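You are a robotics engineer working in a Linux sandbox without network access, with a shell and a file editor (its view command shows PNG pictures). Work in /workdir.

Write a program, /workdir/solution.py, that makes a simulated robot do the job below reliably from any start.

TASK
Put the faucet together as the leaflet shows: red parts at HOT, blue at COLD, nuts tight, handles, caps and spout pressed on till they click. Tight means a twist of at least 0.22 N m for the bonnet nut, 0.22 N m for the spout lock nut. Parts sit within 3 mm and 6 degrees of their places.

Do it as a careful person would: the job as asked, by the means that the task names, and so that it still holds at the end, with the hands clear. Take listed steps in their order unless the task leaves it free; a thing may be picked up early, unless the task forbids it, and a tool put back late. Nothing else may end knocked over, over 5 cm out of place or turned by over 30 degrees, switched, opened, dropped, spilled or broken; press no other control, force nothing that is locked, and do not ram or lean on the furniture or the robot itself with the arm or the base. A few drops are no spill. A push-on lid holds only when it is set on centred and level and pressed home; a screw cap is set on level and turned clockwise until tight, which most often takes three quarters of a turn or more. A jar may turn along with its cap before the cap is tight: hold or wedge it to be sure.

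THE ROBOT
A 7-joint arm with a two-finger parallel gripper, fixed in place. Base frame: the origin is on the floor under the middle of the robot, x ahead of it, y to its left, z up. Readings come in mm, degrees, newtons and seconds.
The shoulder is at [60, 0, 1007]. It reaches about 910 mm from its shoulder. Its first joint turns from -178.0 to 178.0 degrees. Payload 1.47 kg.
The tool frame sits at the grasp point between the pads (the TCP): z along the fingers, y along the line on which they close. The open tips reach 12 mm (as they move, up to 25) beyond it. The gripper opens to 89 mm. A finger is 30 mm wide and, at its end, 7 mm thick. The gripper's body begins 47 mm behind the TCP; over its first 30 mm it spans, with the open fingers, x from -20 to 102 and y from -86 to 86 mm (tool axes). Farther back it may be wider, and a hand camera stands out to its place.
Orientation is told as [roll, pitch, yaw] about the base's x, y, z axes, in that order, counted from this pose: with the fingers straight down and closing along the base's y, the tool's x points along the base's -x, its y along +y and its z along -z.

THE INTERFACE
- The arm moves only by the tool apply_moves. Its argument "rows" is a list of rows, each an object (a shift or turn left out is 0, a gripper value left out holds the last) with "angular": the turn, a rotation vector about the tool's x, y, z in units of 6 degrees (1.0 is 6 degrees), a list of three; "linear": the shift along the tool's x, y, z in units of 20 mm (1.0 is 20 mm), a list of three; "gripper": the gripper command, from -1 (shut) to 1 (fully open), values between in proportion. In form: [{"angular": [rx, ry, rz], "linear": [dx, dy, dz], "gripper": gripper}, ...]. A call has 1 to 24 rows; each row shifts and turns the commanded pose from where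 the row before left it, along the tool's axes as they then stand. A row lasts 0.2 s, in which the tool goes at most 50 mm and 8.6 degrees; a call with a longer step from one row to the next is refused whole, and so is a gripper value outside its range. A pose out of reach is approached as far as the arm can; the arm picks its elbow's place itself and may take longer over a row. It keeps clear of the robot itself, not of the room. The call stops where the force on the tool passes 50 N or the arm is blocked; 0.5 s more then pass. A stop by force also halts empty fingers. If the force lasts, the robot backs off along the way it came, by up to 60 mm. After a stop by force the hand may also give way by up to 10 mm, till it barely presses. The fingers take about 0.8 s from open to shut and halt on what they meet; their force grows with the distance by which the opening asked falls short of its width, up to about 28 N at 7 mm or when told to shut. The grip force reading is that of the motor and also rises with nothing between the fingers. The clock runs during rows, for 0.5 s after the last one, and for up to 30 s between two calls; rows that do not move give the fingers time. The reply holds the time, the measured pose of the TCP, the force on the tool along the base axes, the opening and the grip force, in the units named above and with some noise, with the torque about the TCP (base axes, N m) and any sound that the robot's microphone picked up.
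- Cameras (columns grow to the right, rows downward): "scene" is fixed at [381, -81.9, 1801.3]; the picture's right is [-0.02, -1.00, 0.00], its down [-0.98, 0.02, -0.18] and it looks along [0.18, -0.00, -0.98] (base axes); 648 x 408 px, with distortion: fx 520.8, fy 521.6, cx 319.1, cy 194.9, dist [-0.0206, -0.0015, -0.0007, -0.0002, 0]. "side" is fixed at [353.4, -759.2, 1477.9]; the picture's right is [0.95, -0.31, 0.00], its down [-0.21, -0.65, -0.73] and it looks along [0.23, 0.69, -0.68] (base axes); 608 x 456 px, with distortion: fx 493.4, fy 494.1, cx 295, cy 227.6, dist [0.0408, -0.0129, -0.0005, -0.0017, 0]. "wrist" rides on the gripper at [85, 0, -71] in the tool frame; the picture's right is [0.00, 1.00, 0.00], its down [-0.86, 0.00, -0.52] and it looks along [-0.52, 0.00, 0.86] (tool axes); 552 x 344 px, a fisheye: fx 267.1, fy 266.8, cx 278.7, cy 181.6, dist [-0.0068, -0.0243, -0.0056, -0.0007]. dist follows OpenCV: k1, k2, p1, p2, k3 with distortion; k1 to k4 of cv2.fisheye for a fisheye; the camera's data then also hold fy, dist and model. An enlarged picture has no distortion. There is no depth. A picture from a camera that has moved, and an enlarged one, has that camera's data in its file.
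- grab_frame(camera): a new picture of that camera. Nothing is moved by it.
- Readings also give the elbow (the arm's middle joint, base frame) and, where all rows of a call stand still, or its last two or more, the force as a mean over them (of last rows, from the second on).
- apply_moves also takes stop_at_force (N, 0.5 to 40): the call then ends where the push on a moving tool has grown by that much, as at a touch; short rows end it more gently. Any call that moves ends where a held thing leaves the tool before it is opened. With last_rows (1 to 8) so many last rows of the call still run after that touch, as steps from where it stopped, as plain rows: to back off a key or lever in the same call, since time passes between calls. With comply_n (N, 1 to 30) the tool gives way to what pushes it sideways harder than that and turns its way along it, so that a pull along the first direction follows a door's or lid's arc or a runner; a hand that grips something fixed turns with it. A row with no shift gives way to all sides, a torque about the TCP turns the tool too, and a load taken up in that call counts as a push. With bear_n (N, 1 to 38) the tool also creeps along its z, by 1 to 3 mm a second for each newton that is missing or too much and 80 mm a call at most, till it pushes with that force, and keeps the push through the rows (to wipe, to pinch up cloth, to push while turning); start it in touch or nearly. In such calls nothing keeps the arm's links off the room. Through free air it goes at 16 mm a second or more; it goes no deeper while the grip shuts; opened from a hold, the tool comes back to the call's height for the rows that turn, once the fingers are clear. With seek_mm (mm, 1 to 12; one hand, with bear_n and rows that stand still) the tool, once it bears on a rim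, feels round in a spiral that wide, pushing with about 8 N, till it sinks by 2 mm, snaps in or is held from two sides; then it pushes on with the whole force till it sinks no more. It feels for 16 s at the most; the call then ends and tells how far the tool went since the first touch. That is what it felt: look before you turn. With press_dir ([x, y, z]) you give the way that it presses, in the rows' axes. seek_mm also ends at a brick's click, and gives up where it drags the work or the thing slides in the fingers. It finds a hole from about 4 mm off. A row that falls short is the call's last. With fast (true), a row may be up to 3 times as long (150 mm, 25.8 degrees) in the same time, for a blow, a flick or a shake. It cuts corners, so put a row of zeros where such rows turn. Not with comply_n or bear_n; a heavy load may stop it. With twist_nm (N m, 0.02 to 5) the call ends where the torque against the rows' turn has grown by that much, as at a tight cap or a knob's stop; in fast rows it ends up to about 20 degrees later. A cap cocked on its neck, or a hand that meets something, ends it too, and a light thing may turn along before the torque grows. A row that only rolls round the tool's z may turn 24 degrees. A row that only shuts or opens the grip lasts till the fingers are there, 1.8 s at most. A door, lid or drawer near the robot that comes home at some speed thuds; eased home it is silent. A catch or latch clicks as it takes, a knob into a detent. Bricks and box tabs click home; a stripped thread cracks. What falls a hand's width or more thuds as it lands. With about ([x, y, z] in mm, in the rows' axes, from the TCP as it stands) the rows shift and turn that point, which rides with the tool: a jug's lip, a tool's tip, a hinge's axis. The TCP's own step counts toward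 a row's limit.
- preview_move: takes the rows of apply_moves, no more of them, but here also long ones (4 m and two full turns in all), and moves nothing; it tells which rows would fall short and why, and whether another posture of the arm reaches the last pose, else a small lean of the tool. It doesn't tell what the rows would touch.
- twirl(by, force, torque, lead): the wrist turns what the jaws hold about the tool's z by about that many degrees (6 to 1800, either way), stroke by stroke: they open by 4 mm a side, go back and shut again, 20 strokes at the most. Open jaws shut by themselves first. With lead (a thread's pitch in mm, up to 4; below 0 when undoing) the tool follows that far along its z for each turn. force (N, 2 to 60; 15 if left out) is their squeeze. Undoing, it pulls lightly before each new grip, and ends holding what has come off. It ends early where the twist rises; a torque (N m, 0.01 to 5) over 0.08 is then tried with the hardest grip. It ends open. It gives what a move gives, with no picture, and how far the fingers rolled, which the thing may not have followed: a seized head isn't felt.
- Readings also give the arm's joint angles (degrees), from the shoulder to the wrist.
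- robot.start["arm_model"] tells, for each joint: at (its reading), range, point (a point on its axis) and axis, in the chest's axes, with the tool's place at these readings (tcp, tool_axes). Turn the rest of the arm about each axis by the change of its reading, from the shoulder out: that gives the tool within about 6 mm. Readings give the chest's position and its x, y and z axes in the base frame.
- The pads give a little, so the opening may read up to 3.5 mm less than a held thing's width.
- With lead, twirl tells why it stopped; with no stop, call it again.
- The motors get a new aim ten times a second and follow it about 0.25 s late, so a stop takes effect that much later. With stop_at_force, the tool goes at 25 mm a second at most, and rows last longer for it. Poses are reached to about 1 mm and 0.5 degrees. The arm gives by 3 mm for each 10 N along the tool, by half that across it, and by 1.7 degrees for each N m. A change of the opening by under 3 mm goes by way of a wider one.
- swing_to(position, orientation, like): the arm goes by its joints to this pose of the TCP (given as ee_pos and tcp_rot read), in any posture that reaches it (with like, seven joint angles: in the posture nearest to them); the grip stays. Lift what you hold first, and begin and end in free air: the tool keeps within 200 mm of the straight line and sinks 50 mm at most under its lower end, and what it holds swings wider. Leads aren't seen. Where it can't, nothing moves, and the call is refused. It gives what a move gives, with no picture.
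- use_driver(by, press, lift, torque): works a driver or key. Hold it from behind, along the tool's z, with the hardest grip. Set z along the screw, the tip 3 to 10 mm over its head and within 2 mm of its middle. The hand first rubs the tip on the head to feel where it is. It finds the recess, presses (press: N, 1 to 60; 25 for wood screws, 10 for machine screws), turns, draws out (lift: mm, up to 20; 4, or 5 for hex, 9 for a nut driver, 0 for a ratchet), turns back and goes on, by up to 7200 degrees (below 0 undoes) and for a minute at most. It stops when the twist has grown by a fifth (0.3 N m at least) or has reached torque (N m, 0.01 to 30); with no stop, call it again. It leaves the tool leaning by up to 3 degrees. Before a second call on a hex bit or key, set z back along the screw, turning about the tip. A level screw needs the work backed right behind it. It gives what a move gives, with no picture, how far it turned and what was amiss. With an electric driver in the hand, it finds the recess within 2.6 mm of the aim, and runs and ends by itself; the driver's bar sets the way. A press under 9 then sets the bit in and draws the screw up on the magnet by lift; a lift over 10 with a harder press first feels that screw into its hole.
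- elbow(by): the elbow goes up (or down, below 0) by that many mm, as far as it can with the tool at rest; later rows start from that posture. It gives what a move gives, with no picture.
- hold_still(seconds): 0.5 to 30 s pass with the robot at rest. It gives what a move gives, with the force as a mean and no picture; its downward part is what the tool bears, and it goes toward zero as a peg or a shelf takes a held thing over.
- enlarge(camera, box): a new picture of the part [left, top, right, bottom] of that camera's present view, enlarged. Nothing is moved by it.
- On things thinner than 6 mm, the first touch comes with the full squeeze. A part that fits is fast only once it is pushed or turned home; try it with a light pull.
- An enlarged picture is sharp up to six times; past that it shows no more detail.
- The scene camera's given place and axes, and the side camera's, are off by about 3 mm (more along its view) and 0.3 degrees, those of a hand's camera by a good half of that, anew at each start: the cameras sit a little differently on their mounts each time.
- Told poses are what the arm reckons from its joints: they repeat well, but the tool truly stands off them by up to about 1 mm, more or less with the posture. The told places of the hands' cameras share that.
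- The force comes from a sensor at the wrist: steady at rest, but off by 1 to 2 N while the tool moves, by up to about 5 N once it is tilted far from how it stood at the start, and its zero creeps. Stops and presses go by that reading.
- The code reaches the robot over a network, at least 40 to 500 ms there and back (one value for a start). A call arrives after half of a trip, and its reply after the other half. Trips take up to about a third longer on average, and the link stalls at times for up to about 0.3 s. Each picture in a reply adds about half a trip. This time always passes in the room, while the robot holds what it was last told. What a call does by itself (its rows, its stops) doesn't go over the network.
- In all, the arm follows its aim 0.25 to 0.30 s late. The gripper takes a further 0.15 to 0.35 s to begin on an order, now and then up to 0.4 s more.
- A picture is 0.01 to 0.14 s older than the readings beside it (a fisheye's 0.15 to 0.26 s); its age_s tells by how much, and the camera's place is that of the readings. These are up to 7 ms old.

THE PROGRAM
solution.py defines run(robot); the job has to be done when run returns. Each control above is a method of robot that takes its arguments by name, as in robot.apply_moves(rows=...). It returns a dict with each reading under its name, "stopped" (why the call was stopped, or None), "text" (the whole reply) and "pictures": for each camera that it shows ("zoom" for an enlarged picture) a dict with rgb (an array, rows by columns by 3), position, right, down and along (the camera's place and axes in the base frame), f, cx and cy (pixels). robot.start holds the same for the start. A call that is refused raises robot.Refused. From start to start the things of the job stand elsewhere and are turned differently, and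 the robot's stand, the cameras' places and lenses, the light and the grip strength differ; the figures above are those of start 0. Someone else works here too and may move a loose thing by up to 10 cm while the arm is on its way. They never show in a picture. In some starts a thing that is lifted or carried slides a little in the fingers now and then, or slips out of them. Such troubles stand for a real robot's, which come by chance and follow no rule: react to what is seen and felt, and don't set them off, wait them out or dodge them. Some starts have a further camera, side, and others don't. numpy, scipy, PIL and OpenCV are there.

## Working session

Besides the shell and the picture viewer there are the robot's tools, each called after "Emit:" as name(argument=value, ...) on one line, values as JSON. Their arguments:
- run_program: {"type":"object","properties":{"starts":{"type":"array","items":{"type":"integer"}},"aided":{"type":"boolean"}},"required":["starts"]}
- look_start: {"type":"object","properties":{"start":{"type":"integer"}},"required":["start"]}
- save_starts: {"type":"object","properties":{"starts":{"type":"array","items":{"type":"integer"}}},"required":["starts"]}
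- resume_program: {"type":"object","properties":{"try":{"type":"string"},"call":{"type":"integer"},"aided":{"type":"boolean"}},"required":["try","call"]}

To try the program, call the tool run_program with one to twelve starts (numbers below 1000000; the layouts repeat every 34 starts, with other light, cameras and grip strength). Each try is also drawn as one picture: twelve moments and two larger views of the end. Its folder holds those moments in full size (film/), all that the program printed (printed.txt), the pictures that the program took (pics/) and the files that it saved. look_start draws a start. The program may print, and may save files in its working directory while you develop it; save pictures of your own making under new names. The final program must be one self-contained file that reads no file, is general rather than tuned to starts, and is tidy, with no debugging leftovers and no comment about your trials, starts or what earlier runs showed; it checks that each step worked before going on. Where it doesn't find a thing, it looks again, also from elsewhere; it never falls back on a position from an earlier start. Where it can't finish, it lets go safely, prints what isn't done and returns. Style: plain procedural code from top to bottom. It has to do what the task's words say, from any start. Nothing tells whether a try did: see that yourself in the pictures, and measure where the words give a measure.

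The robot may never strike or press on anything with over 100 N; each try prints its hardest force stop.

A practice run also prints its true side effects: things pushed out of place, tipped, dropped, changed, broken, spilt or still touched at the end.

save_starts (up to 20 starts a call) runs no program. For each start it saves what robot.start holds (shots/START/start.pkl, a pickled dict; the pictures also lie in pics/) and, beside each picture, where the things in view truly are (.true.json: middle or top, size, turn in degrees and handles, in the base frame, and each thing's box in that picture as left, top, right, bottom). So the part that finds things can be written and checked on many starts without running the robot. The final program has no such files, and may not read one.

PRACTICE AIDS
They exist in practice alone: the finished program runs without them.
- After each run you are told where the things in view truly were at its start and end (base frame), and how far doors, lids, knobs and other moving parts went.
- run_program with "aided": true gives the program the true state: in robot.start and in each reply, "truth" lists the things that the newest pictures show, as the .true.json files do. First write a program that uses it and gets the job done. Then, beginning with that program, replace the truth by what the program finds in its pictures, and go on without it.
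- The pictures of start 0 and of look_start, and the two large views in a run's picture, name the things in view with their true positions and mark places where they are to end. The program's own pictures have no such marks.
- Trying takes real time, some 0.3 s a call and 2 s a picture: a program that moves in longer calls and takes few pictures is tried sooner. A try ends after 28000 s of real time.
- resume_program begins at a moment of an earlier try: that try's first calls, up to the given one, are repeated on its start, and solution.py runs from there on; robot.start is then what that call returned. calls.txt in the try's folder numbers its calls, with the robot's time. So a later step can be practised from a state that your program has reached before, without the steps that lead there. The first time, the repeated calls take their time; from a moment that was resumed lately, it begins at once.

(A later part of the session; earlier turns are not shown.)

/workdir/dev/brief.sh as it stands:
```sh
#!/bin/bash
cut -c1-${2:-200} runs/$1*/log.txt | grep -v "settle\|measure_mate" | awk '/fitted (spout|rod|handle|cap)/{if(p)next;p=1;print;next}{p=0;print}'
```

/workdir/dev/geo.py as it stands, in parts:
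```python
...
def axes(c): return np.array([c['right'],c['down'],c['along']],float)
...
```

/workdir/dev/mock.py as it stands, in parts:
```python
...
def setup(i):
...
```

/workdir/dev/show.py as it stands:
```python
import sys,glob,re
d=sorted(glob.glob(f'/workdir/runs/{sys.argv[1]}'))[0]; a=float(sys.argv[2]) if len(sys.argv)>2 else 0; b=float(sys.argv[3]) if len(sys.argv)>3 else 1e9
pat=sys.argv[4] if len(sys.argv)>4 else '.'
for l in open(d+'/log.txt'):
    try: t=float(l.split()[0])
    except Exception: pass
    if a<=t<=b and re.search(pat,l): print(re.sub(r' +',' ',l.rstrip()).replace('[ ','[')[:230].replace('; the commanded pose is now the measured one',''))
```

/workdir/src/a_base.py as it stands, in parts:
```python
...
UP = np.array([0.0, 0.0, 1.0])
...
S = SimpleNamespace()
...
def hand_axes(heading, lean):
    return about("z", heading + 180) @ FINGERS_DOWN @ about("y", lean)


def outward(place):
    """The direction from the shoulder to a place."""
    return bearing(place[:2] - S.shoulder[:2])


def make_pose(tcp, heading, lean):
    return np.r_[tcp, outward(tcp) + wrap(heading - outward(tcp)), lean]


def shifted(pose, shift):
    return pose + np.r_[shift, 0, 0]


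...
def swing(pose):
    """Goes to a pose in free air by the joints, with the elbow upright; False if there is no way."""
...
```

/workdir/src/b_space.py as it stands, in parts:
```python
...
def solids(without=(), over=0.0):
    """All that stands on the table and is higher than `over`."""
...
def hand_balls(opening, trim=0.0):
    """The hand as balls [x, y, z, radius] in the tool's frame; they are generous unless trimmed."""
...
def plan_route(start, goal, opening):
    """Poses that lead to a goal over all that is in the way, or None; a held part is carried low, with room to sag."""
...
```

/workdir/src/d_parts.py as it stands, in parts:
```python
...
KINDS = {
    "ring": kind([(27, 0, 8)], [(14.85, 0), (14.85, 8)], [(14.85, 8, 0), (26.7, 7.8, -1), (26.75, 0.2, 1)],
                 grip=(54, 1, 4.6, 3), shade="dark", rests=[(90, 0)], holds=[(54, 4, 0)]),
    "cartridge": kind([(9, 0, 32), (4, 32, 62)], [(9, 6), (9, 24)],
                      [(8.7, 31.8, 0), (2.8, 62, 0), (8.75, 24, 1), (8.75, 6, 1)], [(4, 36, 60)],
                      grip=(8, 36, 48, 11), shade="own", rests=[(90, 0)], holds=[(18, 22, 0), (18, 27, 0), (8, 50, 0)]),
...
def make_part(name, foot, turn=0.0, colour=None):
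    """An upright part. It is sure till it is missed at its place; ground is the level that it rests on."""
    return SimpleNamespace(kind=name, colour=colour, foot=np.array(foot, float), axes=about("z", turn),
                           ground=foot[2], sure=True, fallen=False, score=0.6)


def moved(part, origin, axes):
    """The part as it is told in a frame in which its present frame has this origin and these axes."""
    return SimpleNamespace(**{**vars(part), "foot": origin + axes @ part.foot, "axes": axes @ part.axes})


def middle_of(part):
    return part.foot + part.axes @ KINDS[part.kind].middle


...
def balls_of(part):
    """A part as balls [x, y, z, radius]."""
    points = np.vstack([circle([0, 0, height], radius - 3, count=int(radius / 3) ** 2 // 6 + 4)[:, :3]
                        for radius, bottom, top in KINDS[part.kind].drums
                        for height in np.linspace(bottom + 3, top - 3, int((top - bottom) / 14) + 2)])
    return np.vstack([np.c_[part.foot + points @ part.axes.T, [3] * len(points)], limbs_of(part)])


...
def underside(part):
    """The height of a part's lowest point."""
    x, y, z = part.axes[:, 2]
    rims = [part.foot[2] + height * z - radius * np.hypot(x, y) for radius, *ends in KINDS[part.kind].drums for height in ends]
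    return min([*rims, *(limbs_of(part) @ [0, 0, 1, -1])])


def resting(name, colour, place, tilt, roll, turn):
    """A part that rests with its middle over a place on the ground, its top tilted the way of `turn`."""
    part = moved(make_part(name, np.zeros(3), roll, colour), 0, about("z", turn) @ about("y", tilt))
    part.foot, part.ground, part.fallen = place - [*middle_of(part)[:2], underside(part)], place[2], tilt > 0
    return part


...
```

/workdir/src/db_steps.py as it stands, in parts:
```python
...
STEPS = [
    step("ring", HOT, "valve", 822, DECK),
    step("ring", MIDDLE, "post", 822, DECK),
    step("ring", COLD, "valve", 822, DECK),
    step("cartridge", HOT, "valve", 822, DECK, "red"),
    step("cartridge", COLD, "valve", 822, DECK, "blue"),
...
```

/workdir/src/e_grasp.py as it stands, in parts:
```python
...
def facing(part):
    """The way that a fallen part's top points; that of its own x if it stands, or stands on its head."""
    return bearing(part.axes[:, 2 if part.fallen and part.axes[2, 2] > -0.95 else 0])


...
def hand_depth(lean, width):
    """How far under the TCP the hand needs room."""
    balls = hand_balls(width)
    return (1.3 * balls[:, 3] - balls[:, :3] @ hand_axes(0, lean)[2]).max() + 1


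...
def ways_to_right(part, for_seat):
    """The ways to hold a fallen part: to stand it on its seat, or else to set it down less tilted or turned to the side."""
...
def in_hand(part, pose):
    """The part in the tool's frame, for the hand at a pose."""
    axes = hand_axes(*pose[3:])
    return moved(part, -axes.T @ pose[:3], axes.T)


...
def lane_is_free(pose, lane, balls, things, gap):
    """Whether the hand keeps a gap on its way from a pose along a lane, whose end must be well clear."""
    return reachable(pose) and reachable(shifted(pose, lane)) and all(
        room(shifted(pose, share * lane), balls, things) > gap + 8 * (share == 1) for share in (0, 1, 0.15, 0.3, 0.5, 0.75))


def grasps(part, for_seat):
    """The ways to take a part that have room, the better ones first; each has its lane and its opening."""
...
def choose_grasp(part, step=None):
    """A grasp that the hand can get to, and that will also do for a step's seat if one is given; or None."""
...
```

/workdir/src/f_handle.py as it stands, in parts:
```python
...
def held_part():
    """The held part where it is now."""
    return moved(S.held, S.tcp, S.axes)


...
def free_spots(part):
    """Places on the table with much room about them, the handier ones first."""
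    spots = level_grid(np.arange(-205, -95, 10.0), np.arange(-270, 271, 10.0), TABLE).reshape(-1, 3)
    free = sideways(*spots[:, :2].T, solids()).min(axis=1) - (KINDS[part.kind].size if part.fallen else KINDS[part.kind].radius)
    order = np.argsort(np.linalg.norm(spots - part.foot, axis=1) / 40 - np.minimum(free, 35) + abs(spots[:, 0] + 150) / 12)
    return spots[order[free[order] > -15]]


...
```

Emit:
run_program(starts=[112,113,114,115,116,117,118,119,120,121])

```text
start 112: the program ran to its end; ended at 1075 s after 406 calls; force stops 0; side effects: none; picture: runs/061_start112/film.png
truly, at the start (base frame, mm): base ring middle [322.0, 264.0, 744.0], turned -45.0 degrees; base ring middle [459.0, 120.0, 744.0], turned -45.0 degrees; base ring middle [711.0, 13.0, 744.0], turned 32.0 degrees; red cartridge middle [264.0, 293.0, 771.0], turned 178.0 degrees; tall trim bell middle [238.0, 350.0, 757.0], turned 35.0 degrees; blue cartridge middle [418.0, 534.0, 771.0], turned -55.0 degrees; tall trim bell middle [611.0, -3.0, 757.0], turned -26.0 degrees; low spout collar middle [532.0, 167.0, 751.0], turned -120.0 degrees; lift rod middle [456.0, 499.0, 805.0], turned -45.0 degrees; bonnet nut middle [370.0, 195.0, 751.0], turned -106.0 degrees; cross handle middle [387.0, 319.0, 753.0], turned 43.0 degrees; red index cap middle [441.0, 245.0, 747.0], turned -9.0 degrees; bonnet nut middle [512.0, 59.0, 751.0], turned 177.0 degrees; cross handle middle [653.0, 76.0, 753.0], turned -60.0 degrees; blue index cap middle [612.0, 130.0, 747.0], turned 65.0 degrees; spout lock nut middle [476.0, 205.0, 746.0], turned -43.0 degrees
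truly, at the end (base frame, mm): base ring middle [519.0, 350.0, 802.0], turned -52.0 degrees; base ring middle [590.0, 279.0, 802.0], turned -34.0 degrees; base ring middle [662.0, 207.0, 802.0], turned 49.0 degrees; red cartridge middle [519.0, 351.0, 829.0], turned 161.0 degrees; tall trim bell middle [519.0, 351.0, 823.0], turned 9.0 degrees; blue cartridge middle [662.0, 208.0, 829.0], turned -93.0 degrees; tall trim bell middle [663.0, 208.0, 823.0], turned -6.0 degrees; low spout collar middle [591.0, 279.0, 817.0], turned -111.0 degrees; lift rod middle [617.0, 306.0, 813.0], turned -68.0 degrees; bonnet nut middle [519.0, 351.0, 823.0], turned -121.0 degrees; cross handle middle [519.0, 351.0, 859.0], turned 43.0 degrees; red index cap middle [519.0, 351.0, 874.0], turned -9.0 degrees; bonnet nut middle [662.0, 207.0, 823.0], turned 173.0 degrees; cross handle middle [662.0, 207.0, 859.0], turned -46.0 degrees; blue index cap middle [662.0, 207.0, 874.0], turned 69.0 degrees; spout lock nut middle [590.0, 279.0, 812.0], turned -55.0 degrees
collar on the middle post: the arm was stopped on its way
The faucet is put together.

start 113: the program ran to its end; ended at 1034 s after 397 calls; force stops 0; side effects: none; picture: runs/061_start113/film.png
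truly, at the start (base frame, mm): base ring middle [240.0, 261.0, 744.0], turned -39.0 degrees; base ring middle [358.0, 125.0, 744.0], turned -97.0 degrees; base ring middle [634.0, 23.0, 744.0], turned 133.0 degrees; red cartridge middle [332.0, 301.0, 771.0], turned -173.0 degrees; tall trim bell middle [178.0, 319.0, 757.0], turned -151.0 degrees; blue cartridge middle [249.0, 445.0, 771.0], turned 164.0 degrees; tall trim bell middle [486.0, 5.0, 757.0], turned -40.0 degrees; low spout collar middle [472.0, 178.0, 751.0], turned -52.0 degrees; lift rod middle [385.0, 499.0, 805.0], turned -45.0 degrees; bonnet nut middle [342.0, 221.0, 751.0], turned -61.0 degrees; cross handle middle [282.0, 360.0, 753.0], turned -119.0 degrees; red index cap middle [364.0, 329.0, 747.0], turned -10.0 degrees; bonnet nut middle [441.0, 83.0, 751.0], turned 95.0 degrees; cross handle middle [564.0, 70.0, 753.0], turned -48.0 degrees; blue index cap middle [520.0, 122.0, 747.0], turned -95.0 degrees; spout lock nut middle [406.0, 268.0, 746.0], turned -54.0 degrees
truly, at the end (base frame, mm): base ring middle [448.0, 351.0, 802.0], turned -56.0 degrees; base ring middle [519.0, 279.0, 802.0], turned -89.0 degrees; base ring middle [591.0, 207.0, 802.0], turned 152.0 degrees; red cartridge middle [447.0, 351.0, 829.0], turned -179.0 degrees; tall trim bell middle [448.0, 352.0, 823.0], turned -179.0 degrees; blue cartridge middle [592.0, 207.0, 829.0], turned 118.0 degrees; tall trim bell middle [592.0, 207.0, 823.0], turned -24.0 degrees; low spout collar middle [519.0, 279.0, 817.0], turned -45.0 degrees; lift rod middle [546.0, 307.0, 813.0], turned -70.0 degrees; bonnet nut middle [448.0, 351.0, 823.0], turned -78.0 degrees; cross handle middle [448.0, 351.0, 859.0], turned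 -135.0 degrees; red index cap middle [448.0, 351.0, 874.0], turned -15.0 degrees; bonnet nut middle [592.0, 207.0, 823.0], turned 93.0 degrees; cross handle middle [592.0, 207.0, 859.0], turned -47.0 degrees; blue index cap middle [592.0, 207.0, 874.0], turned -86.0 degrees; spout lock nut middle [520.0, 279.0, 812.0], turned -73.0 degrees
bonnet nut at COLD: the bonnet nut is not where it was
The faucet is put together.

start 114: the program ran to its end; ended at 1526 s after 613 calls; force stops 0; side effects: none; picture: runs/061_start114/film.png
truly, at the start (base frame, mm): base ring middle [391.0, 452.0, 744.0], turned 123.0 degrees; base ring middle [495.0, 197.0, 744.0], turned -134.0 degrees; base ring middle [722.0, 46.0, 744.0], turned -147.0 degrees; red cartridge middle [410.0, 576.0, 771.0], turned 89.0 degrees; tall trim bell middle [318.0, 399.0, 757.0], turned -67.0 degrees; blue cartridge middle [430.0, 404.0, 771.0], turned 51.0 degrees; tall trim bell middle [606.0, 184.0, 757.0], turned 144.0 degrees; low spout collar middle [578.0, 273.0, 751.0], turned -56.0 degrees; lift rod middle [491.0, 605.0, 805.0], turned -45.0 degrees; bonnet nut middle [417.0, 328.0, 751.0], turned 169.0 degrees; cross handle middle [490.0, 508.0, 753.0], turned 21.0 degrees; red index cap middle [476.0, 379.0, 747.0], turned 145.0 degrees; bonnet nut middle [555.0, 132.0, 751.0], turned -93.0 degrees; cross handle middle [680.0, 122.0, 753.0], turned -24.0 degrees; blue index cap middle [629.0, 241.0, 747.0], turned -60.0 degrees; spout lock nut middle [525.0, 326.0, 746.0], turned 70.0 degrees
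truly, at the end (base frame, mm): base ring middle [554.0, 457.0, 802.0], turned 111.0 degrees; base ring middle [625.0, 385.0, 802.0], turned -125.0 degrees; base ring middle [697.0, 314.0, 802.0], turned -118.0 degrees; red cartridge middle [553.0, 457.0, 829.0], turned 75.0 degrees; tall trim bell middle [553.0, 456.0, 823.0], turned -89.0 degrees; blue cartridge middle [698.0, 314.0, 829.0], turned -73.0 degrees; tall trim bell middle [698.0, 315.0, 823.0], turned 43.0 degrees; low spout collar middle [626.0, 386.0, 817.0], turned -49.0 degrees; lift rod middle [652.0, 412.0, 813.0], turned -64.0 degrees; bonnet nut middle [554.0, 457.0, 823.0], turned 154.0 degrees; cross handle middle [554.0, 457.0, 859.0], turned 46.0 degrees; red index cap middle [554.0, 457.0, 874.0], turned 147.0 degrees; bonnet nut middle [698.0, 314.0, 823.0], turned 18.0 degrees; cross handle middle [698.0, 314.0, 859.0], turned -45.0 degrees; blue index cap middle [698.0, 314.0, 874.0], turned -56.0 degrees; spout lock nut middle [626.0, 385.0, 812.0], turned 58.0 degrees
red cartridge at HOT: the arm was stopped on its way
spout on the middle post: the arm was stopped on its way
The faucet is put together.

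start 115: the program ran to its end; ended at 1082 s after 397 calls; force stops 0; side effects: none; picture: runs/061_start115/film.png
truly, at the start (base frame, mm): base ring middle [294.0, 242.0, 744.0], turned -59.0 degrees; base ring middle [441.0, 181.0, 744.0], turned 21.0 degrees; base ring middle [576.0, -16.0, 744.0], turned 178.0 degrees; red cartridge middle [396.0, 280.0, 771.0], turned 57.0 degrees; tall trim bell middle [405.0, 433.0, 757.0], turned -54.0 degrees; blue cartridge middle [326.0, 372.0, 771.0], turned 111.0 degrees; tall trim bell middle [517.0, 46.0, 757.0], turned 54.0 degrees; low spout collar middle [509.0, 227.0, 751.0], turned -42.0 degrees; lift rod middle [421.0, 534.0, 805.0], turned -45.0 degrees; bonnet nut middle [372.0, 217.0, 751.0], turned 30.0 degrees; cross handle middle [264.0, 410.0, 753.0], turned -58.0 degrees; red index cap middle [426.0, 338.0, 747.0], turned -148.0 degrees; bonnet nut middle [475.0, 110.0, 751.0], turned -44.0 degrees; cross handle middle [573.0, 107.0, 753.0], turned -53.0 degrees; blue index cap middle [523.0, 141.0, 747.0], turned -111.0 degrees; spout lock nut middle [454.0, 267.0, 746.0], turned -45.0 degrees
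truly, at the end (base frame, mm): base ring middle [554.0, 315.0, 802.0], turned -73.0 degrees; base ring middle [483.0, 387.0, 802.0], turned 37.0 degrees; base ring middle [627.0, 244.0, 802.0], turned -158.0 degrees; red cartridge middle [483.0, 387.0, 829.0], turned 60.0 degrees; tall trim bell middle [483.0, 386.0, 823.0], turned -63.0 degrees; blue cartridge middle [626.0, 243.0, 829.0], turned 75.0 degrees; tall trim bell middle [627.0, 244.0, 823.0], turned 72.0 degrees; low spout collar middle [554.0, 314.0, 817.0], turned -37.0 degrees; lift rod middle [581.0, 342.0, 813.0], turned -68.0 degrees; bonnet nut middle [483.0, 387.0, 823.0], turned 18.0 degrees; cross handle middle [483.0, 387.0, 859.0], turned -45.0 degrees; red index cap middle [483.0, 387.0, 874.0], turned -149.0 degrees; bonnet nut middle [627.0, 243.0, 823.0], turned -58.0 degrees; cross handle middle [627.0, 243.0, 859.0], turned -45.0 degrees; blue index cap middle [627.0, 243.0, 874.0], turned -105.0 degrees; spout lock nut middle [555.0, 315.0, 812.0], turned -59.0 degrees
The faucet is put together.

start 116: the program ran to its end; ended at 1228 s after 504 calls; force stops 0; side effects: none; picture: runs/061_start116/film.png
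truly, at the start (base frame, mm): base ring middle [288.0, 369.0, 744.0], turned -114.0 degrees; base ring middle [433.0, 135.0, 744.0], turned 86.0 degrees; base ring middle [680.0, 174.0, 744.0], turned -55.0 degrees; red cartridge middle [382.0, 324.0, 771.0], turned -151.0 degrees; tall trim bell middle [466.0, 600.0, 757.0], turned 35.0 degrees; blue cartridge middle [247.0, 426.0, 771.0], turned 17.0 degrees; tall trim bell middle [619.0, 15.0, 757.0], turned 80.0 degrees; low spout collar middle [513.0, 206.0, 751.0], turned -36.0 degrees; lift rod middle [421.0, 534.0, 805.0], turned -45.0 degrees; bonnet nut middle [366.0, 241.0, 751.0], turned 104.0 degrees; cross handle middle [390.0, 416.0, 753.0], turned 132.0 degrees; red index cap middle [470.0, 312.0, 747.0], turned -132.0 degrees; bonnet nut middle [511.0, 46.0, 751.0], turned -111.0 degrees; cross handle middle [600.0, 123.0, 753.0], turned -62.0 degrees; blue index cap middle [576.0, 186.0, 747.0], turned 120.0 degrees; spout lock nut middle [439.0, 269.0, 746.0], turned -50.0 degrees
truly, at the end (base frame, mm): base ring middle [484.0, 387.0, 802.0], turned -124.0 degrees; base ring middle [627.0, 243.0, 802.0], turned 89.0 degrees; base ring middle [556.0, 315.0, 802.0], turned -38.0 degrees; red cartridge middle [483.0, 387.0, 829.0], turned -155.0 degrees; tall trim bell middle [484.0, 387.0, 823.0], turned 19.0 degrees; blue cartridge middle [626.0, 243.0, 829.0], turned -26.0 degrees; tall trim bell middle [626.0, 243.0, 823.0], turned 101.0 degrees; low spout collar middle [555.0, 315.0, 817.0], turned -27.0 degrees; lift rod middle [582.0, 342.0, 813.0], turned -68.0 degrees; bonnet nut middle [483.0, 387.0, 823.0], turned 38.0 degrees; cross handle middle [483.0, 387.0, 859.0], turned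 135.0 degrees; red index cap middle [483.0, 387.0, 874.0], turned -126.0 degrees; bonnet nut middle [627.0, 243.0, 823.0], turned -113.0 degrees; cross handle middle [627.0, 243.0, 859.0], turned -43.0 degrees; blue index cap middle [627.0, 243.0, 874.0], turned 124.0 degrees; spout lock nut middle [555.0, 315.0, 812.0], turned -66.0 degrees
ring at HOT: the arm was stopped on its way
ring at COLD: the arm was stopped on its way
bonnet nut at HOT: the bonnet nut has shifted in the fingers
The faucet is put together.

start 117: the program ran to its end; ended at 1498 s after 490 calls; force stops 0; side effects: none; picture: runs/061_start117/film.png
truly, at the start (base frame, mm): base ring middle [354.0, 179.0, 744.0], turned -38.0 degrees; base ring middle [446.0, 112.0, 744.0], turned -62.0 degrees; base ring middle [723.0, -65.0, 744.0], turned -97.0 degrees; red cartridge middle [511.0, 559.0, 771.0], turned -24.0 degrees; tall trim bell middle [325.0, 340.0, 757.0], turned -87.0 degrees; blue cartridge middle [562.0, 229.0, 771.0], turned 11.0 degrees; tall trim bell middle [615.0, -18.0, 757.0], turned -177.0 degrees; low spout collar middle [481.0, 363.0, 751.0], turned 12.0 degrees; lift rod middle [491.0, 463.0, 805.0], turned -45.0 degrees; bonnet nut middle [434.0, 216.0, 751.0], turned -39.0 degrees; cross handle middle [407.0, 302.0, 753.0], turned -34.0 degrees; red index cap middle [487.0, 275.0, 747.0], turned 59.0 degrees; bonnet nut middle [548.0, 38.0, 751.0], turned -157.0 degrees; cross handle middle [693.0, 29.0, 753.0], turned -55.0 degrees; blue index cap middle [616.0, 120.0, 747.0], turned -100.0 degrees; spout lock nut middle [493.0, 179.0, 746.0], turned -167.0 degrees
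truly, at the end (base frame, mm): base ring middle [626.0, 244.0, 802.0], turned -52.0 degrees; base ring middle [553.0, 316.0, 802.0], turned -45.0 degrees; base ring middle [698.0, 173.0, 802.0], turned -76.0 degrees; red cartridge middle [553.0, 316.0, 829.0], turned -43.0 degrees; tall trim bell middle [554.0, 316.0, 823.0], turned -109.0 degrees; blue cartridge middle [698.0, 172.0, 829.0], turned 2.0 degrees; tall trim bell middle [699.0, 173.0, 823.0], turned -160.0 degrees; low spout collar middle [627.0, 244.0, 817.0], turned -6.0 degrees; lift rod middle [652.0, 271.0, 813.0], turned -54.0 degrees; bonnet nut middle [554.0, 316.0, 823.0], turned -58.0 degrees; cross handle middle [554.0, 316.0, 859.0], turned -47.0 degrees; red index cap middle [554.0, 316.0, 874.0], turned 60.0 degrees; bonnet nut middle [698.0, 172.0, 823.0], turned -169.0 degrees; cross handle middle [698.0, 172.0, 859.0], turned -47.0 degrees; blue index cap middle [698.0, 172.0, 874.0], turned 6.0 degrees; spout lock nut middle [626.0, 244.0, 812.0], turned -179.0 degrees
blue cap at COLD: the arm was stopped on its way
spout on the middle post: the arm was stopped on its way
spout on the middle post: no free spot on the table
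spout on the middle post: no free spot on the table
spout on the middle post: no free spot on the table
spout on the middle post: no free spot on the table
spout on the middle post: no free spot on the table
backing off: no free spot on the table
putting it back: no room to put the spout on
setting it down: no free spot on the table
Not done: spout on the middle post

start 118: the program ran to its end; ended at 1083 s after 422 calls; force stops 0; side effects: none; picture: runs/061_start118/film.png
truly, at the start (base frame, mm): base ring middle [348.0, 421.0, 744.0], turned 97.0 degrees; base ring middle [375.0, 300.0, 744.0], turned 72.0 degrees; base ring middle [720.0, 132.0, 744.0], turned -43.0 degrees; red cartridge middle [373.0, 636.0, 771.0], turned 7.0 degrees; tall trim bell middle [287.0, 497.0, 757.0], turned 13.0 degrees; blue cartridge middle [446.0, 544.0, 771.0], turned 178.0 degrees; tall trim bell middle [551.0, 184.0, 757.0], turned -72.0 degrees; low spout collar middle [538.0, 309.0, 751.0], turned -49.0 degrees; lift rod middle [456.0, 640.0, 805.0], turned -45.0 degrees; bonnet nut middle [429.0, 357.0, 751.0], turned -34.0 degrees; cross handle middle [409.0, 494.0, 753.0], turned -42.0 degrees; red index cap middle [457.0, 420.0, 747.0], turned 64.0 degrees; bonnet nut middle [503.0, 243.0, 751.0], turned 160.0 degrees; cross handle middle [655.0, 206.0, 753.0], turned 139.0 degrees; blue index cap middle [591.0, 269.0, 747.0], turned -148.0 degrees; spout lock nut middle [502.0, 380.0, 746.0], turned -53.0 degrees
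truly, at the end (base frame, mm): base ring middle [518.0, 493.0, 802.0], turned 83.0 degrees; base ring middle [590.0, 420.0, 802.0], turned 67.0 degrees; base ring middle [662.0, 349.0, 802.0], turned -24.0 degrees; red cartridge middle [518.0, 492.0, 829.0], turned -10.0 degrees; tall trim bell middle [518.0, 492.0, 823.0], turned -6.0 degrees; blue cartridge middle [662.0, 349.0, 829.0], turned 153.0 degrees; tall trim bell middle [663.0, 348.0, 823.0], turned 27.0 degrees; low spout collar middle [590.0, 420.0, 817.0], turned -43.0 degrees; lift rod middle [617.0, 448.0, 813.0], turned -64.0 degrees; bonnet nut middle [519.0, 493.0, 823.0], turned -50.0 degrees; cross handle middle [519.0, 493.0, 859.0], turned -45.0 degrees; red index cap middle [519.0, 493.0, 874.0], turned 64.0 degrees; bonnet nut middle [662.0, 349.0, 823.0], turned -176.0 degrees; cross handle middle [662.0, 349.0, 859.0], turned 135.0 degrees; blue index cap middle [662.0, 349.0, 874.0], turned -10.0 degrees; spout lock nut middle [590.0, 421.0, 812.0], turned -89.0 degrees
ring at HOT: something is in the way of the ring
The faucet is put together.

start 119: the program ran to its end; ended at 1175 s after 432 calls; force stops 0; side effects: none; picture: runs/061_start119/film.png
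truly, at the start (base frame, mm): base ring middle [355.0, 305.0, 744.0], turned -49.0 degrees; base ring middle [482.0, 187.0, 744.0], turned -43.0 degrees; base ring middle [740.0, 63.0, 744.0], turned 35.0 degrees; red cartridge middle [454.0, 288.0, 771.0], turned 151.0 degrees; tall trim bell middle [302.0, 370.0, 757.0], turned 173.0 degrees; blue cartridge middle [402.0, 424.0, 771.0], turned -96.0 degrees; tall trim bell middle [582.0, 82.0, 757.0], turned 59.0 degrees; low spout collar middle [603.0, 211.0, 751.0], turned -40.0 degrees; lift rod middle [491.0, 534.0, 805.0], turned -45.0 degrees; bonnet nut middle [427.0, 241.0, 751.0], turned -125.0 degrees; cross handle middle [426.0, 366.0, 753.0], turned -43.0 degrees; red index cap middle [489.0, 335.0, 747.0], turned -111.0 degrees; bonnet nut middle [521.0, 118.0, 751.0], turned -116.0 degrees; cross handle middle [676.0, 116.0, 753.0], turned -45.0 degrees; blue index cap middle [633.0, 155.0, 747.0], turned -63.0 degrees; spout lock nut middle [527.0, 273.0, 746.0], turned 114.0 degrees
truly, at the end (base frame, mm): base ring middle [627.0, 315.0, 802.0], turned -73.0 degrees; base ring middle [553.0, 386.0, 802.0], turned -29.0 degrees; base ring middle [698.0, 242.0, 802.0], turned 51.0 degrees; red cartridge middle [554.0, 387.0, 829.0], turned 153.0 degrees; tall trim bell middle [554.0, 387.0, 823.0], turned 149.0 degrees; blue cartridge middle [697.0, 242.0, 829.0], turned -128.0 degrees; tall trim bell middle [697.0, 243.0, 823.0], turned 72.0 degrees; low spout collar middle [626.0, 315.0, 817.0], turned -32.0 degrees; lift rod middle [653.0, 341.0, 813.0], turned -66.0 degrees; bonnet nut middle [554.0, 387.0, 823.0], turned -143.0 degrees; cross handle middle [554.0, 387.0, 859.0], turned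 -44.0 degrees; red index cap middle [554.0, 387.0, 874.0], turned -118.0 degrees; bonnet nut middle [698.0, 243.0, 823.0], turned -134.0 degrees; cross handle middle [698.0, 243.0, 859.0], turned -42.0 degrees; blue index cap middle [698.0, 243.0, 874.0], turned -56.0 degrees; spout lock nut middle [626.0, 315.0, 812.0], turned 111.0 degrees
The faucet is put together.

start 120: the program ran to its end; ended at 1025 s after 375 calls; force stops 0; side effects: none; picture: runs/061_start120/film.png
truly, at the start (base frame, mm): base ring middle [371.0, 295.0, 744.0], turned 180.0 degrees; base ring middle [512.0, 186.0, 744.0], turned -51.0 degrees; base ring middle [638.0, 28.0, 744.0], turned -180.0 degrees; red cartridge middle [412.0, 213.0, 771.0], turned 148.0 degrees; tall trim bell middle [386.0, 512.0, 757.0], turned -62.0 degrees; blue cartridge middle [492.0, 450.0, 771.0], turned -79.0 degrees; tall trim bell middle [616.0, 169.0, 757.0], turned 158.0 degrees; low spout collar middle [742.0, 67.0, 751.0], turned 32.0 degrees; lift rod middle [491.0, 534.0, 805.0], turned -45.0 degrees; bonnet nut middle [452.0, 264.0, 751.0], turned 131.0 degrees; cross handle middle [433.0, 374.0, 753.0], turned 150.0 degrees; red index cap middle [509.0, 288.0, 747.0], turned -45.0 degrees; bonnet nut middle [560.0, 74.0, 751.0], turned 175.0 degrees; cross handle middle [673.0, 119.0, 753.0], turned -45.0 degrees; blue index cap middle [682.0, 182.0, 747.0], turned -52.0 degrees; spout lock nut middle [550.0, 258.0, 746.0], turned -50.0 degrees
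truly, at the end (base frame, mm): base ring middle [553.0, 387.0, 802.0], turned 175.0 degrees; base ring middle [625.0, 314.0, 802.0], turned -44.0 degrees; base ring middle [697.0, 243.0, 802.0], turned -162.0 degrees; red cartridge middle [553.0, 387.0, 829.0], turned 155.0 degrees; tall trim bell middle [553.0, 387.0, 823.0], turned -82.0 degrees; blue cartridge middle [697.0, 243.0, 829.0], turned -104.0 degrees; tall trim bell middle [697.0, 243.0, 823.0], turned 162.0 degrees; low spout collar middle [625.0, 314.0, 817.0], turned 55.0 degrees; lift rod middle [654.0, 342.0, 813.0], turned -66.0 degrees; bonnet nut middle [554.0, 387.0, 823.0], turned 114.0 degrees; cross handle middle [554.0, 387.0, 859.0], turned 135.0 degrees; red index cap middle [554.0, 387.0, 874.0], turned -40.0 degrees; bonnet nut middle [698.0, 243.0, 823.0], turned 165.0 degrees; cross handle middle [698.0, 243.0, 859.0], turned -45.0 degrees; blue index cap middle [698.0, 243.0, 874.0], turned -48.0 degrees; spout lock nut middle [626.0, 315.0, 812.0], turned -60.0 degrees
The faucet is put together.

start 121: the program ran to its end; ended at 968 s after 373 calls; force stops 0; side effects: none; picture: runs/061_start121/film.png
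truly, at the start (base frame, mm): base ring middle [402.0, 332.0, 744.0], turned -35.0 degrees; base ring middle [529.0, 194.0, 744.0], turned 16.0 degrees; base ring middle [723.0, 36.0, 744.0], turned -151.0 degrees; red cartridge middle [600.0, 215.0, 771.0], turned -89.0 degrees; tall trim bell middle [345.0, 463.0, 757.0], turned 150.0 degrees; blue cartridge middle [403.0, 421.0, 771.0], turned 109.0 degrees; tall trim bell middle [643.0, 83.0, 757.0], turned -9.0 degrees; low spout collar middle [634.0, 272.0, 751.0], turned 91.0 degrees; lift rod middle [527.0, 569.0, 805.0], turned -45.0 degrees; bonnet nut middle [471.0, 267.0, 751.0], turned -7.0 degrees; cross handle middle [475.0, 380.0, 753.0], turned -30.0 degrees; red index cap middle [500.0, 318.0, 747.0], turned -158.0 degrees; bonnet nut middle [612.0, 159.0, 751.0], turned -53.0 degrees; cross handle middle [739.0, 135.0, 753.0], turned -37.0 degrees; blue index cap middle [673.0, 200.0, 747.0], turned -85.0 degrees; spout lock nut middle [559.0, 301.0, 746.0], turned -40.0 degrees
truly, at the end (base frame, mm): base ring middle [590.0, 421.0, 802.0], turned -40.0 degrees; base ring middle [662.0, 350.0, 802.0], turned 23.0 degrees; base ring middle [733.0, 278.0, 802.0], turned -131.0 degrees; red cartridge middle [589.0, 422.0, 829.0], turned -72.0 degrees; tall trim bell middle [589.0, 422.0, 823.0], turned 130.0 degrees; blue cartridge middle [733.0, 278.0, 829.0], turned -47.0 degrees; tall trim bell middle [733.0, 278.0, 823.0], turned -129.0 degrees; low spout collar middle [661.0, 350.0, 817.0], turned 95.0 degrees; lift rod middle [688.0, 376.0, 813.0], turned -65.0 degrees; bonnet nut middle [589.0, 422.0, 823.0], turned -23.0 degrees; cross handle middle [589.0, 422.0, 859.0], turned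 -45.0 degrees; red index cap middle [589.0, 422.0, 874.0], turned -155.0 degrees; bonnet nut middle [733.0, 278.0, 823.0], turned 67.0 degrees; cross handle middle [733.0, 278.0, 859.0], turned -135.0 degrees; blue index cap middle [733.0, 278.0, 874.0], turned -81.0 degrees; spout lock nut middle [661.0, 350.0, 812.0], turned -53.0 degrees
The faucet is put together.
```

```bash
cd /workdir; dev/brief.sh 061_start117 210 | grep -A22 "STEP spout" | head -34; echo; dev/brief.sh 061_start118 200 | grep -B4 -A8 "in the way" | head -20; for s in 112 113 114 115 116 118 119 120 121; do grep -E "pop|snap" runs/061_start$s/log.txt | awk '{printf "%s ", $4}' | tr -d "']"; echo; done
```

```text
  1149  == STEP spout on the middle post real 699 calls 304
  1149   pick spout [  55.1 -250.2  748. ] pose [  38.6 -248.9  866.1    0.1   24. ] side 0 slack 14
  1153     fit 88 look_closely spout at [  54.5 -250.3  748. ] d [ 0.4 -0.1  0. ] rot [0.  0.  0.3] share 0.93 n 76
  1159   picked open 20.8 grip 27.7 held [-33.1   1.3 114.7] j [1.9, 59.0, 2.3, 50.5, 17.4, 54.0, -51.0]
  1170    ease left -0.9 push [-0.2  0.2 -3. ]
  1178     ~ ['heard: thud', 'stopped in row 1: the held thing left the tool; the commanded pose is now the measured one'] F [0.1 0.1 0.2] open 0.0 pose [-91.5 -17.4 867.5   0.   23.9]
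  1178  !! install Trouble the arm was stopped on its way | pose [-91.5 -17.4 867.5   0.   23.9] open 0.0
  1190     fit 89 seen_on_mate spout at [ -0.4  -0.4 837.6] d [-0.4 -0.4 -0.4] rot [ 0.   0.  -0.3] share 0.40 n 141
  1198     fit 90 seen_on_mate spout at [  0.3  -0.8 838.8] d [ 0.3 -0.8  0.8] rot [ 0.   0.  -0.6] share 0.36 n 140
  1203     fit 91 seen_on_mate spout at [ -0.6   0.2 840.2] d [-0.6  0.2 -1.8] rot [0.  0.  0.5] share 0.51 n 137
  1246   finds [('spout', [-143, -50, 754], 92, 0.98), ('spout', [-147, -49, 754], 92, 0.97), ('spout', [-161, -34, 754], 92, 0.97), ('spout', [15, -97, 812], 92, 0.93), ('spout', [37, 123, 812], 92, 0.93), ('s
  1267   identify 92  spout mid [-143.   -50.1  754. ] tilt 92 facing 0 under 740.0 score 0.98 ->  spout mid [-161.1  -66.5  753.6] tilt 93 facing 108 under 740.0 score 0.72 25s
  1267  survey [('spout', [-99, -111, 757], 0.72)] missing []
  1267  == STEP spout on the middle post real 778 calls 341
  1267   pick spout [ -99.4 -111.   757.4] pose [-123.9  -32.   775.7  -71.9   41. ] side -10 slack 15  spout mid [-161.1  -66.5  753.6] tilt 93 facing 108 under 740.0 score 0.72 depth 5 hold (21, 77, 0) next 4
  1290     fit 93 look_closely spout at [-100.2 -110.3  757.4] d [ 0.3 -0.3  0. ] rot [-0.   0.  -0.1] share 0.75 n 119
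  1297   picked open 21.2 grip 27.7 held [50.5  1.3 68.3] j [56.1, 27.0, -37.8, 129.6, -83.9, 15.5, 132.6]
  1298  !! set_down Trouble no free spot on the table | pose [-124.8  -30.9  786.5  -72.4   41.2] open 21.2
  1330  !! set_down Trouble no free spot on the table | pose [-124.4  -30.9  787.1  -72.4   41.2] open 21.2
  1362  !! set_down Trouble no free spot on the table | pose [-124.4  -30.9  787.1  -72.4   41.2] open 20.8
  1394  !! set_down Trouble no free spot on the table | pose [-124.4  -30.9  787.1  -72.4   41.2] open 20.8
  1426  !! set_down Trouble no free spot on the table | pose [-124.4  -30.9  787.1  -72.4   41.2] open 20.8
  1458  !! set_down Trouble no free spot on the table | pose [-124.4  -30.9  787.1  -72.4   41.2] open 20.8
  1458  !! set_down Trouble no free spot on the table | pose [-124.4  -30.9  787.1  -72.4   41.2] open 20.8
  1497  END real 1162 calls 356 fitted 16

    33  survey [('rod', [62, 250, 744], 0.6), ('spout', [53, -251, 748], 0.6), ('collar', [-115, -41, 740], 0.98), ('lock nut', [-91, 34, 740], 0.98), ('cap', [-106, -107, 740], 0.96), ('bell', [-196,
    33  == STEP ring at HOT real 30 calls 14
    33   pick ring [-169.8  173.1  740. ] pose [-169.8  173.1  763.1   15.     0. ] side 0 slack 14
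    42     fit 3 look_closely ring at [-170.   173.2  740. ] d [-0.2  0.   0. ] rot [0. 0. 0.] share 0.91 n 76
    47  !! take Trouble something is in the way of the ring | pose [-169.2  173.3  767.1   15.3    0.5] open 68.0
    67   finds [('ring', [-201, 213, 744], 0, 0.89)] missing [('ring', None)] real 51
    82   identify 4  ring mid [-201.   212.9  744. ] tilt 0 facing 0 under 740.0 score 0.89 ->  ring mid [-201.1  213.2  744. ] tilt 0 facing 3 under 740.0 score 0.87 12s
    82   finds [] missing [] real 63
    82  survey [('rod', [62, 250, 744], 0.6), ('spout', [53, -251, 748], 0.6), ('collar', [-115, -41, 740], 0.98), ('lock nut', [-91, 34, 740], 0.98), ('cap', [-106, -107, 740], 0.96), ('bell', [-196,
    82  == STEP ring at HOT real 63 calls 28
    82   pick ring [-201.1  213.2  740. ] pose [-201.1  213.2  763.1   18.5    0. ] side 0 slack 14
    90     fit 5 look_closely ring at [-201.3  213.2  740. ] d [-0.2  0.1  0. ] rot [0. 0. 0.] share 0.92 n 76
    98   picked open 54.0 grip 28.0 held [ 0.   0.  23.3] j [61.7, 22.9, -0.8, 124.4, 0.7, 32.7, -3.7]
snap snap snap snap snap 
snap snap snap snap snap 
snap snap snap snap snap 
snap snap pop snap pop snap snap snap snap 
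snap snap snap snap snap 
snap snap snap snap snap 
snap snap snap snap snap 
snap snap snap snap snap 
snap snap snap snap snap 
```

```bash
cd /workdir; awk '$2>1296' runs/061_start117/calls.txt | awk '{print $4}' | sort | uniq -c; awk '$2>1262 && $2<1335' runs/061_start117/calls.txt | awk '{printf "%s:%s:%s ", $1,$2,$4}'; echo; cat dev/mock.py | head -40; grep -m2 -E "mount|shoulder" runs/061_start117/log.txt | cut -c1-250;  python3 dev/show.py 061_start115 800 1080 'snap|pop|STEP|hold' | cut -c1-150 | head -24
```

```text
      6 apply_moves
      5 hold_still
471:1262.1:enlarge 472:1262.7:preview_move 473:1267.3:apply_moves 474:1267.7:enlarge 475:1288.2:apply_moves 476:1289.5:apply_moves 477:1289.9:enlarge 478:1293.8:apply_moves 479:1295.1:apply_moves 480:1296.9:apply_moves 481:1298.4:apply_moves 482:1330.4:hold_still 
import sys,pickle,time,glob; sys.path.insert(0,'/workdir/dev')
import geo
for f in sorted(glob.glob('/workdir/src/*.py')): exec(open(f).read())
np.set_printoptions(suppress=True,linewidth=200,precision=1)
NAMES={'base ring':'ring','red cartridge':'cartridge','blue cartridge':'cartridge','tall trim bell':'bell','low spout collar':'collar','bonnet nut':'bonnet nut','cross handle':'handle','red index cap':'cap','blue index cap':'cap','spout lock nut':'lock nut','lift rod':'rod'}
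class Mock:
    def __init__(s,i):
        s.start=pickle.load(open(f'/workdir/shots/{i}/start.pkl','rb')); s.p=np.array(s.start['ee_pos']); s.R=about('xyz',s.start['tcp_rot'])@FINGERS_DOWN; s.o=88.8; s.rows=0
    def rep(s): return {'opening':s.o,'chest position':[0,0,1007],'ee_pos':s.p.copy(),'tcp_rot':Rotation.from_matrix(s.R@FINGERS_DOWN).as_euler('xyz',degrees=True),'text':'','stopped':None,'ft_force':np.zeros(3),'joint angles':[0,0,0,100,0,70,0]}
    def preview_move(s,rows): return {'text':''}
    def hold_still(s,**k): return s.rep()
    def grab_frame(s,camera): return s.start
    def swing_to(s,position,orientation,like): s.p=np.array(position); s.R=about('xyz',orientation)@FINGERS_DOWN; return s.rep()
    def apply_moves(s,rows,**k):
        for r in rows:
            s.rows+=1; l=np.array(r.get('linear',[0,0,0]))*20; a=np.array(r.get('angular',[0,0,0]))*6
            assert np.linalg.norm(l)<=50 and np.linalg.norm(a)<=8.6
            s.p=s.p+s.R@l; s.R=s.R@Rotation.from_rotvec(a,degrees=True).as_matrix()
            if 'gripper' in r: s.o=(r['gripper']+1)*44.4
        return s.rep()
def setup(i):
    m=Mock(i); begin(m); o,yaw,R=geo.deckframe(i); move_frame(o,np.degrees(yaw))
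    swing(make_pose(np.array([-150, 0, 1080.0]), outward(np.zeros(3)), 10))
    L=[]
    for t in geo.alltruth(i):
        if t['name'] in NAMES:
            c=S.frame.T@(np.array(t['centre'])-S.origin)
            L.append(make_part(NAMES[t['name']],[c[0],c[1],744 if t['name']=='lift rod' else 740],t['yaw']-bearing(S.frame[:,0]),t['name'].split()[0] if t['name'].split()[0] in('red','blue') else None))
    L.append(make_part('spout',[55,-250,748])); S.loose=L; x,y=60,250
    S.stands=[block(x - 130, x + 19, y - 22.5, y + 22.5, 763), block(x - 17, x + 18, y - 17, y + 17, 791),column((55,-250),24,748),column((55,-250),9,771)]
    return m
    22  deck [625.3 242.8   0. ] 45.0 shoulder [-571.5  228.4 1006.9] mount [-1.48, 0.92, -3.12, -0.08, 0.19, 0.02]
 814 ~ ['heard: snap'] F [-0.3 -0.3 -2.2] open 42.8 pose [0.3 102.9 875.8 45.2 -0.1]
 817 == STEP handle at COLD real 493 calls 227
 842 ~ ['heard: snap'] F [3.3 -2.8 -2.1] open 42.8 pose [0.2 -100.5 875.2 -44.9 -0.2]
 844 ~ ['heard: pop'] F [-0. -0.3 -0.4] open 51.2 pose [0.1 -100.6 875.1 -44.8 -0.3]
 852 ~ ['heard: snap'] F [-4.6 0.9 11.1] open 0.0 pose [1. -101.7 897.7 -44.8 0. ]
 885 ~ ['heard: pop'] F [0.3 -0.3 -0.3] open 0.0 pose [-0.6 -102. 930.9 -44.7 -0.5]
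 890 ~ ['heard: snap'] F [-4.8 1. 10.6] open 0.0 pose [0.7 -102. 897.7 -44.8 -0.2]
 924 == STEP red cap at HOT real 562 calls 251
 964 ~ ['heard: snap'] F [-4. -0.6 11.4] open 16.8 pose [-1.1 102.6 899.4 -149.7 0.4]
 968 == STEP blue cap at COLD real 589 calls 276
 992 ~ ['heard: snap'] F [2.3 -0.8 -0.7] open 17.7 pose [0.5 -100.7 900. -24.3 -0.5]
 995 == STEP rod in its hole real 604 calls 288
 1030 == STEP spout on the middle post real 625 calls 301
 1071 ~ ['heard: snap'] F [0.9 -2.9 -0.6] open 20.7 pose [-15.3 1.2 944.3 -0. 23.6]
```

```bash
cd /workdir; cat > /tmp/t.py <<'E'
exec(open('/workdir/dev/mock.py').read())
m=setup(15); print(S.shoulder)
S.fitted=[make_part(s.kind, np.r_[s.place, s.end], colour=s.colour) for s in STEPS[:16]]; S.off_centre=[1.3]
for roll in (90,-90):
    p=resting('spout',None,np.array([-161.1,-66.5,740]),92,roll,108); print(roll,p.foot)
    if np.linalg.norm(p.foot[:2]-[-99.4,-111])<9: break
S.loose=[p]
g=choose_grasp(p); print(g.pose,g.next_lean,g.height,g.side)
swing(g.pose+[0,0,11,0,0]); S.opening=m.o=S.width=21; S.held=in_hand(p,g.pose); S.next_lean=g.next_lean; S.loose=[]
lean=S.next_lean
balls, things = np.vstack([hand_balls(36), balls_of(S.held)]), solids()
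spots=free_spots(held_part()); print(len(spots),spots[:90].min(0),spots[:90].max(0))
C=Counter(); t=time.time()
for place, side in product(spots[:90:3],(90, -90, 70, -70, 110, -110, 55, -55, 125, -125)):
    part = moved(S.held, 0, hand_axes(outward(place) + side, lean))
    pose = make_pose(place - [*middle_of(part)[:2], min(underside(part), -hand_depth(lean, S.width) * S.held.fallen)], outward(place) + side, lean)
    lying = resting(part.kind, part.colour, place, *KINDS[part.kind].rests[1 if part.axes[2, 1] > 0 else -1], facing(part))
    a=lane_is_free(pose, 60 * UP, balls, things, 6); b=any(grasps(lying, True)); c=a and plan_route(S.pose,shifted(pose,22*UP),21) is not None
    C[side,bool(a),b,bool(c)]+=1
for k in sorted(C): print(k,C[k])
print(time.time()-t)
E
python3 /tmp/t.py
```

```text
[-572.2  227.4 1007. ]
90 [-184.7 -138.9  756.1]
-90 [ -99.5 -111.2  756.1]
[-123.8  -32.   775.4  -72.    41. ] 41 77 -10
543 [-185. -270.  740.] [-135.   30.  740.]
(-125, False, False, False) 29
(-125, True, False, True) 1
(-110, False, False, False) 28
(-110, True, False, True) 2
(-90, False, False, False) 22
(-90, True, False, True) 8
(-70, False, False, False) 17
(-70, True, False, True) 13
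(-55, False, False, False) 6
(-55, True, False, True) 24
(55, True, False, True) 30
(70, True, False, True) 30
(90, True, False, True) 30
(110, True, False, True) 30
(125, False, False, False) 5
(125, True, False, True) 25
44.020509243011475
```

```bash
cd /workdir; cat > /tmp/t.py <<'E'
exec(open('/workdir/dev/mock.py').read())
m=setup(15)
S.fitted=[make_part(s.kind, np.r_[s.place, s.end], colour=s.colour) for s in STEPS[:16]]; S.loose=[]
for off in (-1.0,0,1.3):
  S.off_centre=[off]
  for roll in (90,-90):
    for dz,tilt in ((0,92),(0.7,92),(1.5,93)):
        p=resting('spout',None,np.array([-150,-60,740.]),tilt,roll,180); p.foot[2]+=dz*(tilt==92)
        w=ways_to_right(p,True)
        print(off,roll,dz,tilt,p.foot[2].round(1),[(x.lean,x.side,x.height,x.span) for x in w], len(list(grasps(p,True))))
E
python3 /tmp/t.py
```

```text
-1.0 90 0 92 756.1 [(56, -10, 73, 27)] 2
-1.0 90 0.7 92 756.8 [(56, -10, 73, 27)] 2
-1.0 90 1.5 93 757.2 [(56, -10, 73, 27)] 2
-1.0 -90 0 92 756.1 [(56, -10, 73, 27), (61, -10, 73, 27), (56, -10, 77, 27)] 6
-1.0 -90 0.7 92 756.8 [(56, -10, 73, 27), (61, -10, 73, 27), (56, -10, 77, 27)] 6
-1.0 -90 1.5 93 757.2 [(56, -10, 73, 27), (61, -10, 73, 27), (56, -10, 77, 27)] 6
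0 90 0 92 756.1 [(56, -10, 73, 25)] 2
0 90 0.7 92 756.8 [(56, -10, 73, 25)] 2
0 90 1.5 93 757.2 [(56, -10, 73, 25), (61, -10, 73, 25)] 4
0 -90 0 92 756.1 [(56, -10, 73, 25)] 2
0 -90 0.7 92 756.8 [(56, -10, 73, 25)] 2
0 -90 1.5 93 757.2 [(56, -10, 73, 25), (61, -10, 73, 25)] 4
1.3 90 0 92 756.1 [(56, -10, 73, 28), (61, -10, 73, 28), (56, -10, 77, 28)] 6
1.3 90 0.7 92 756.8 [(56, -10, 73, 28), (61, -10, 73, 28), (56, -10, 77, 28)] 6
1.3 90 1.5 93 757.2 [(56, -10, 73, 28), (61, -10, 73, 28), (56, -10, 77, 28)] 6
1.3 -90 0 92 756.1 [] 0
1.3 -90 0.7 92 756.8 [] 0
1.3 -90 1.5 93 757.2 [] 0
```

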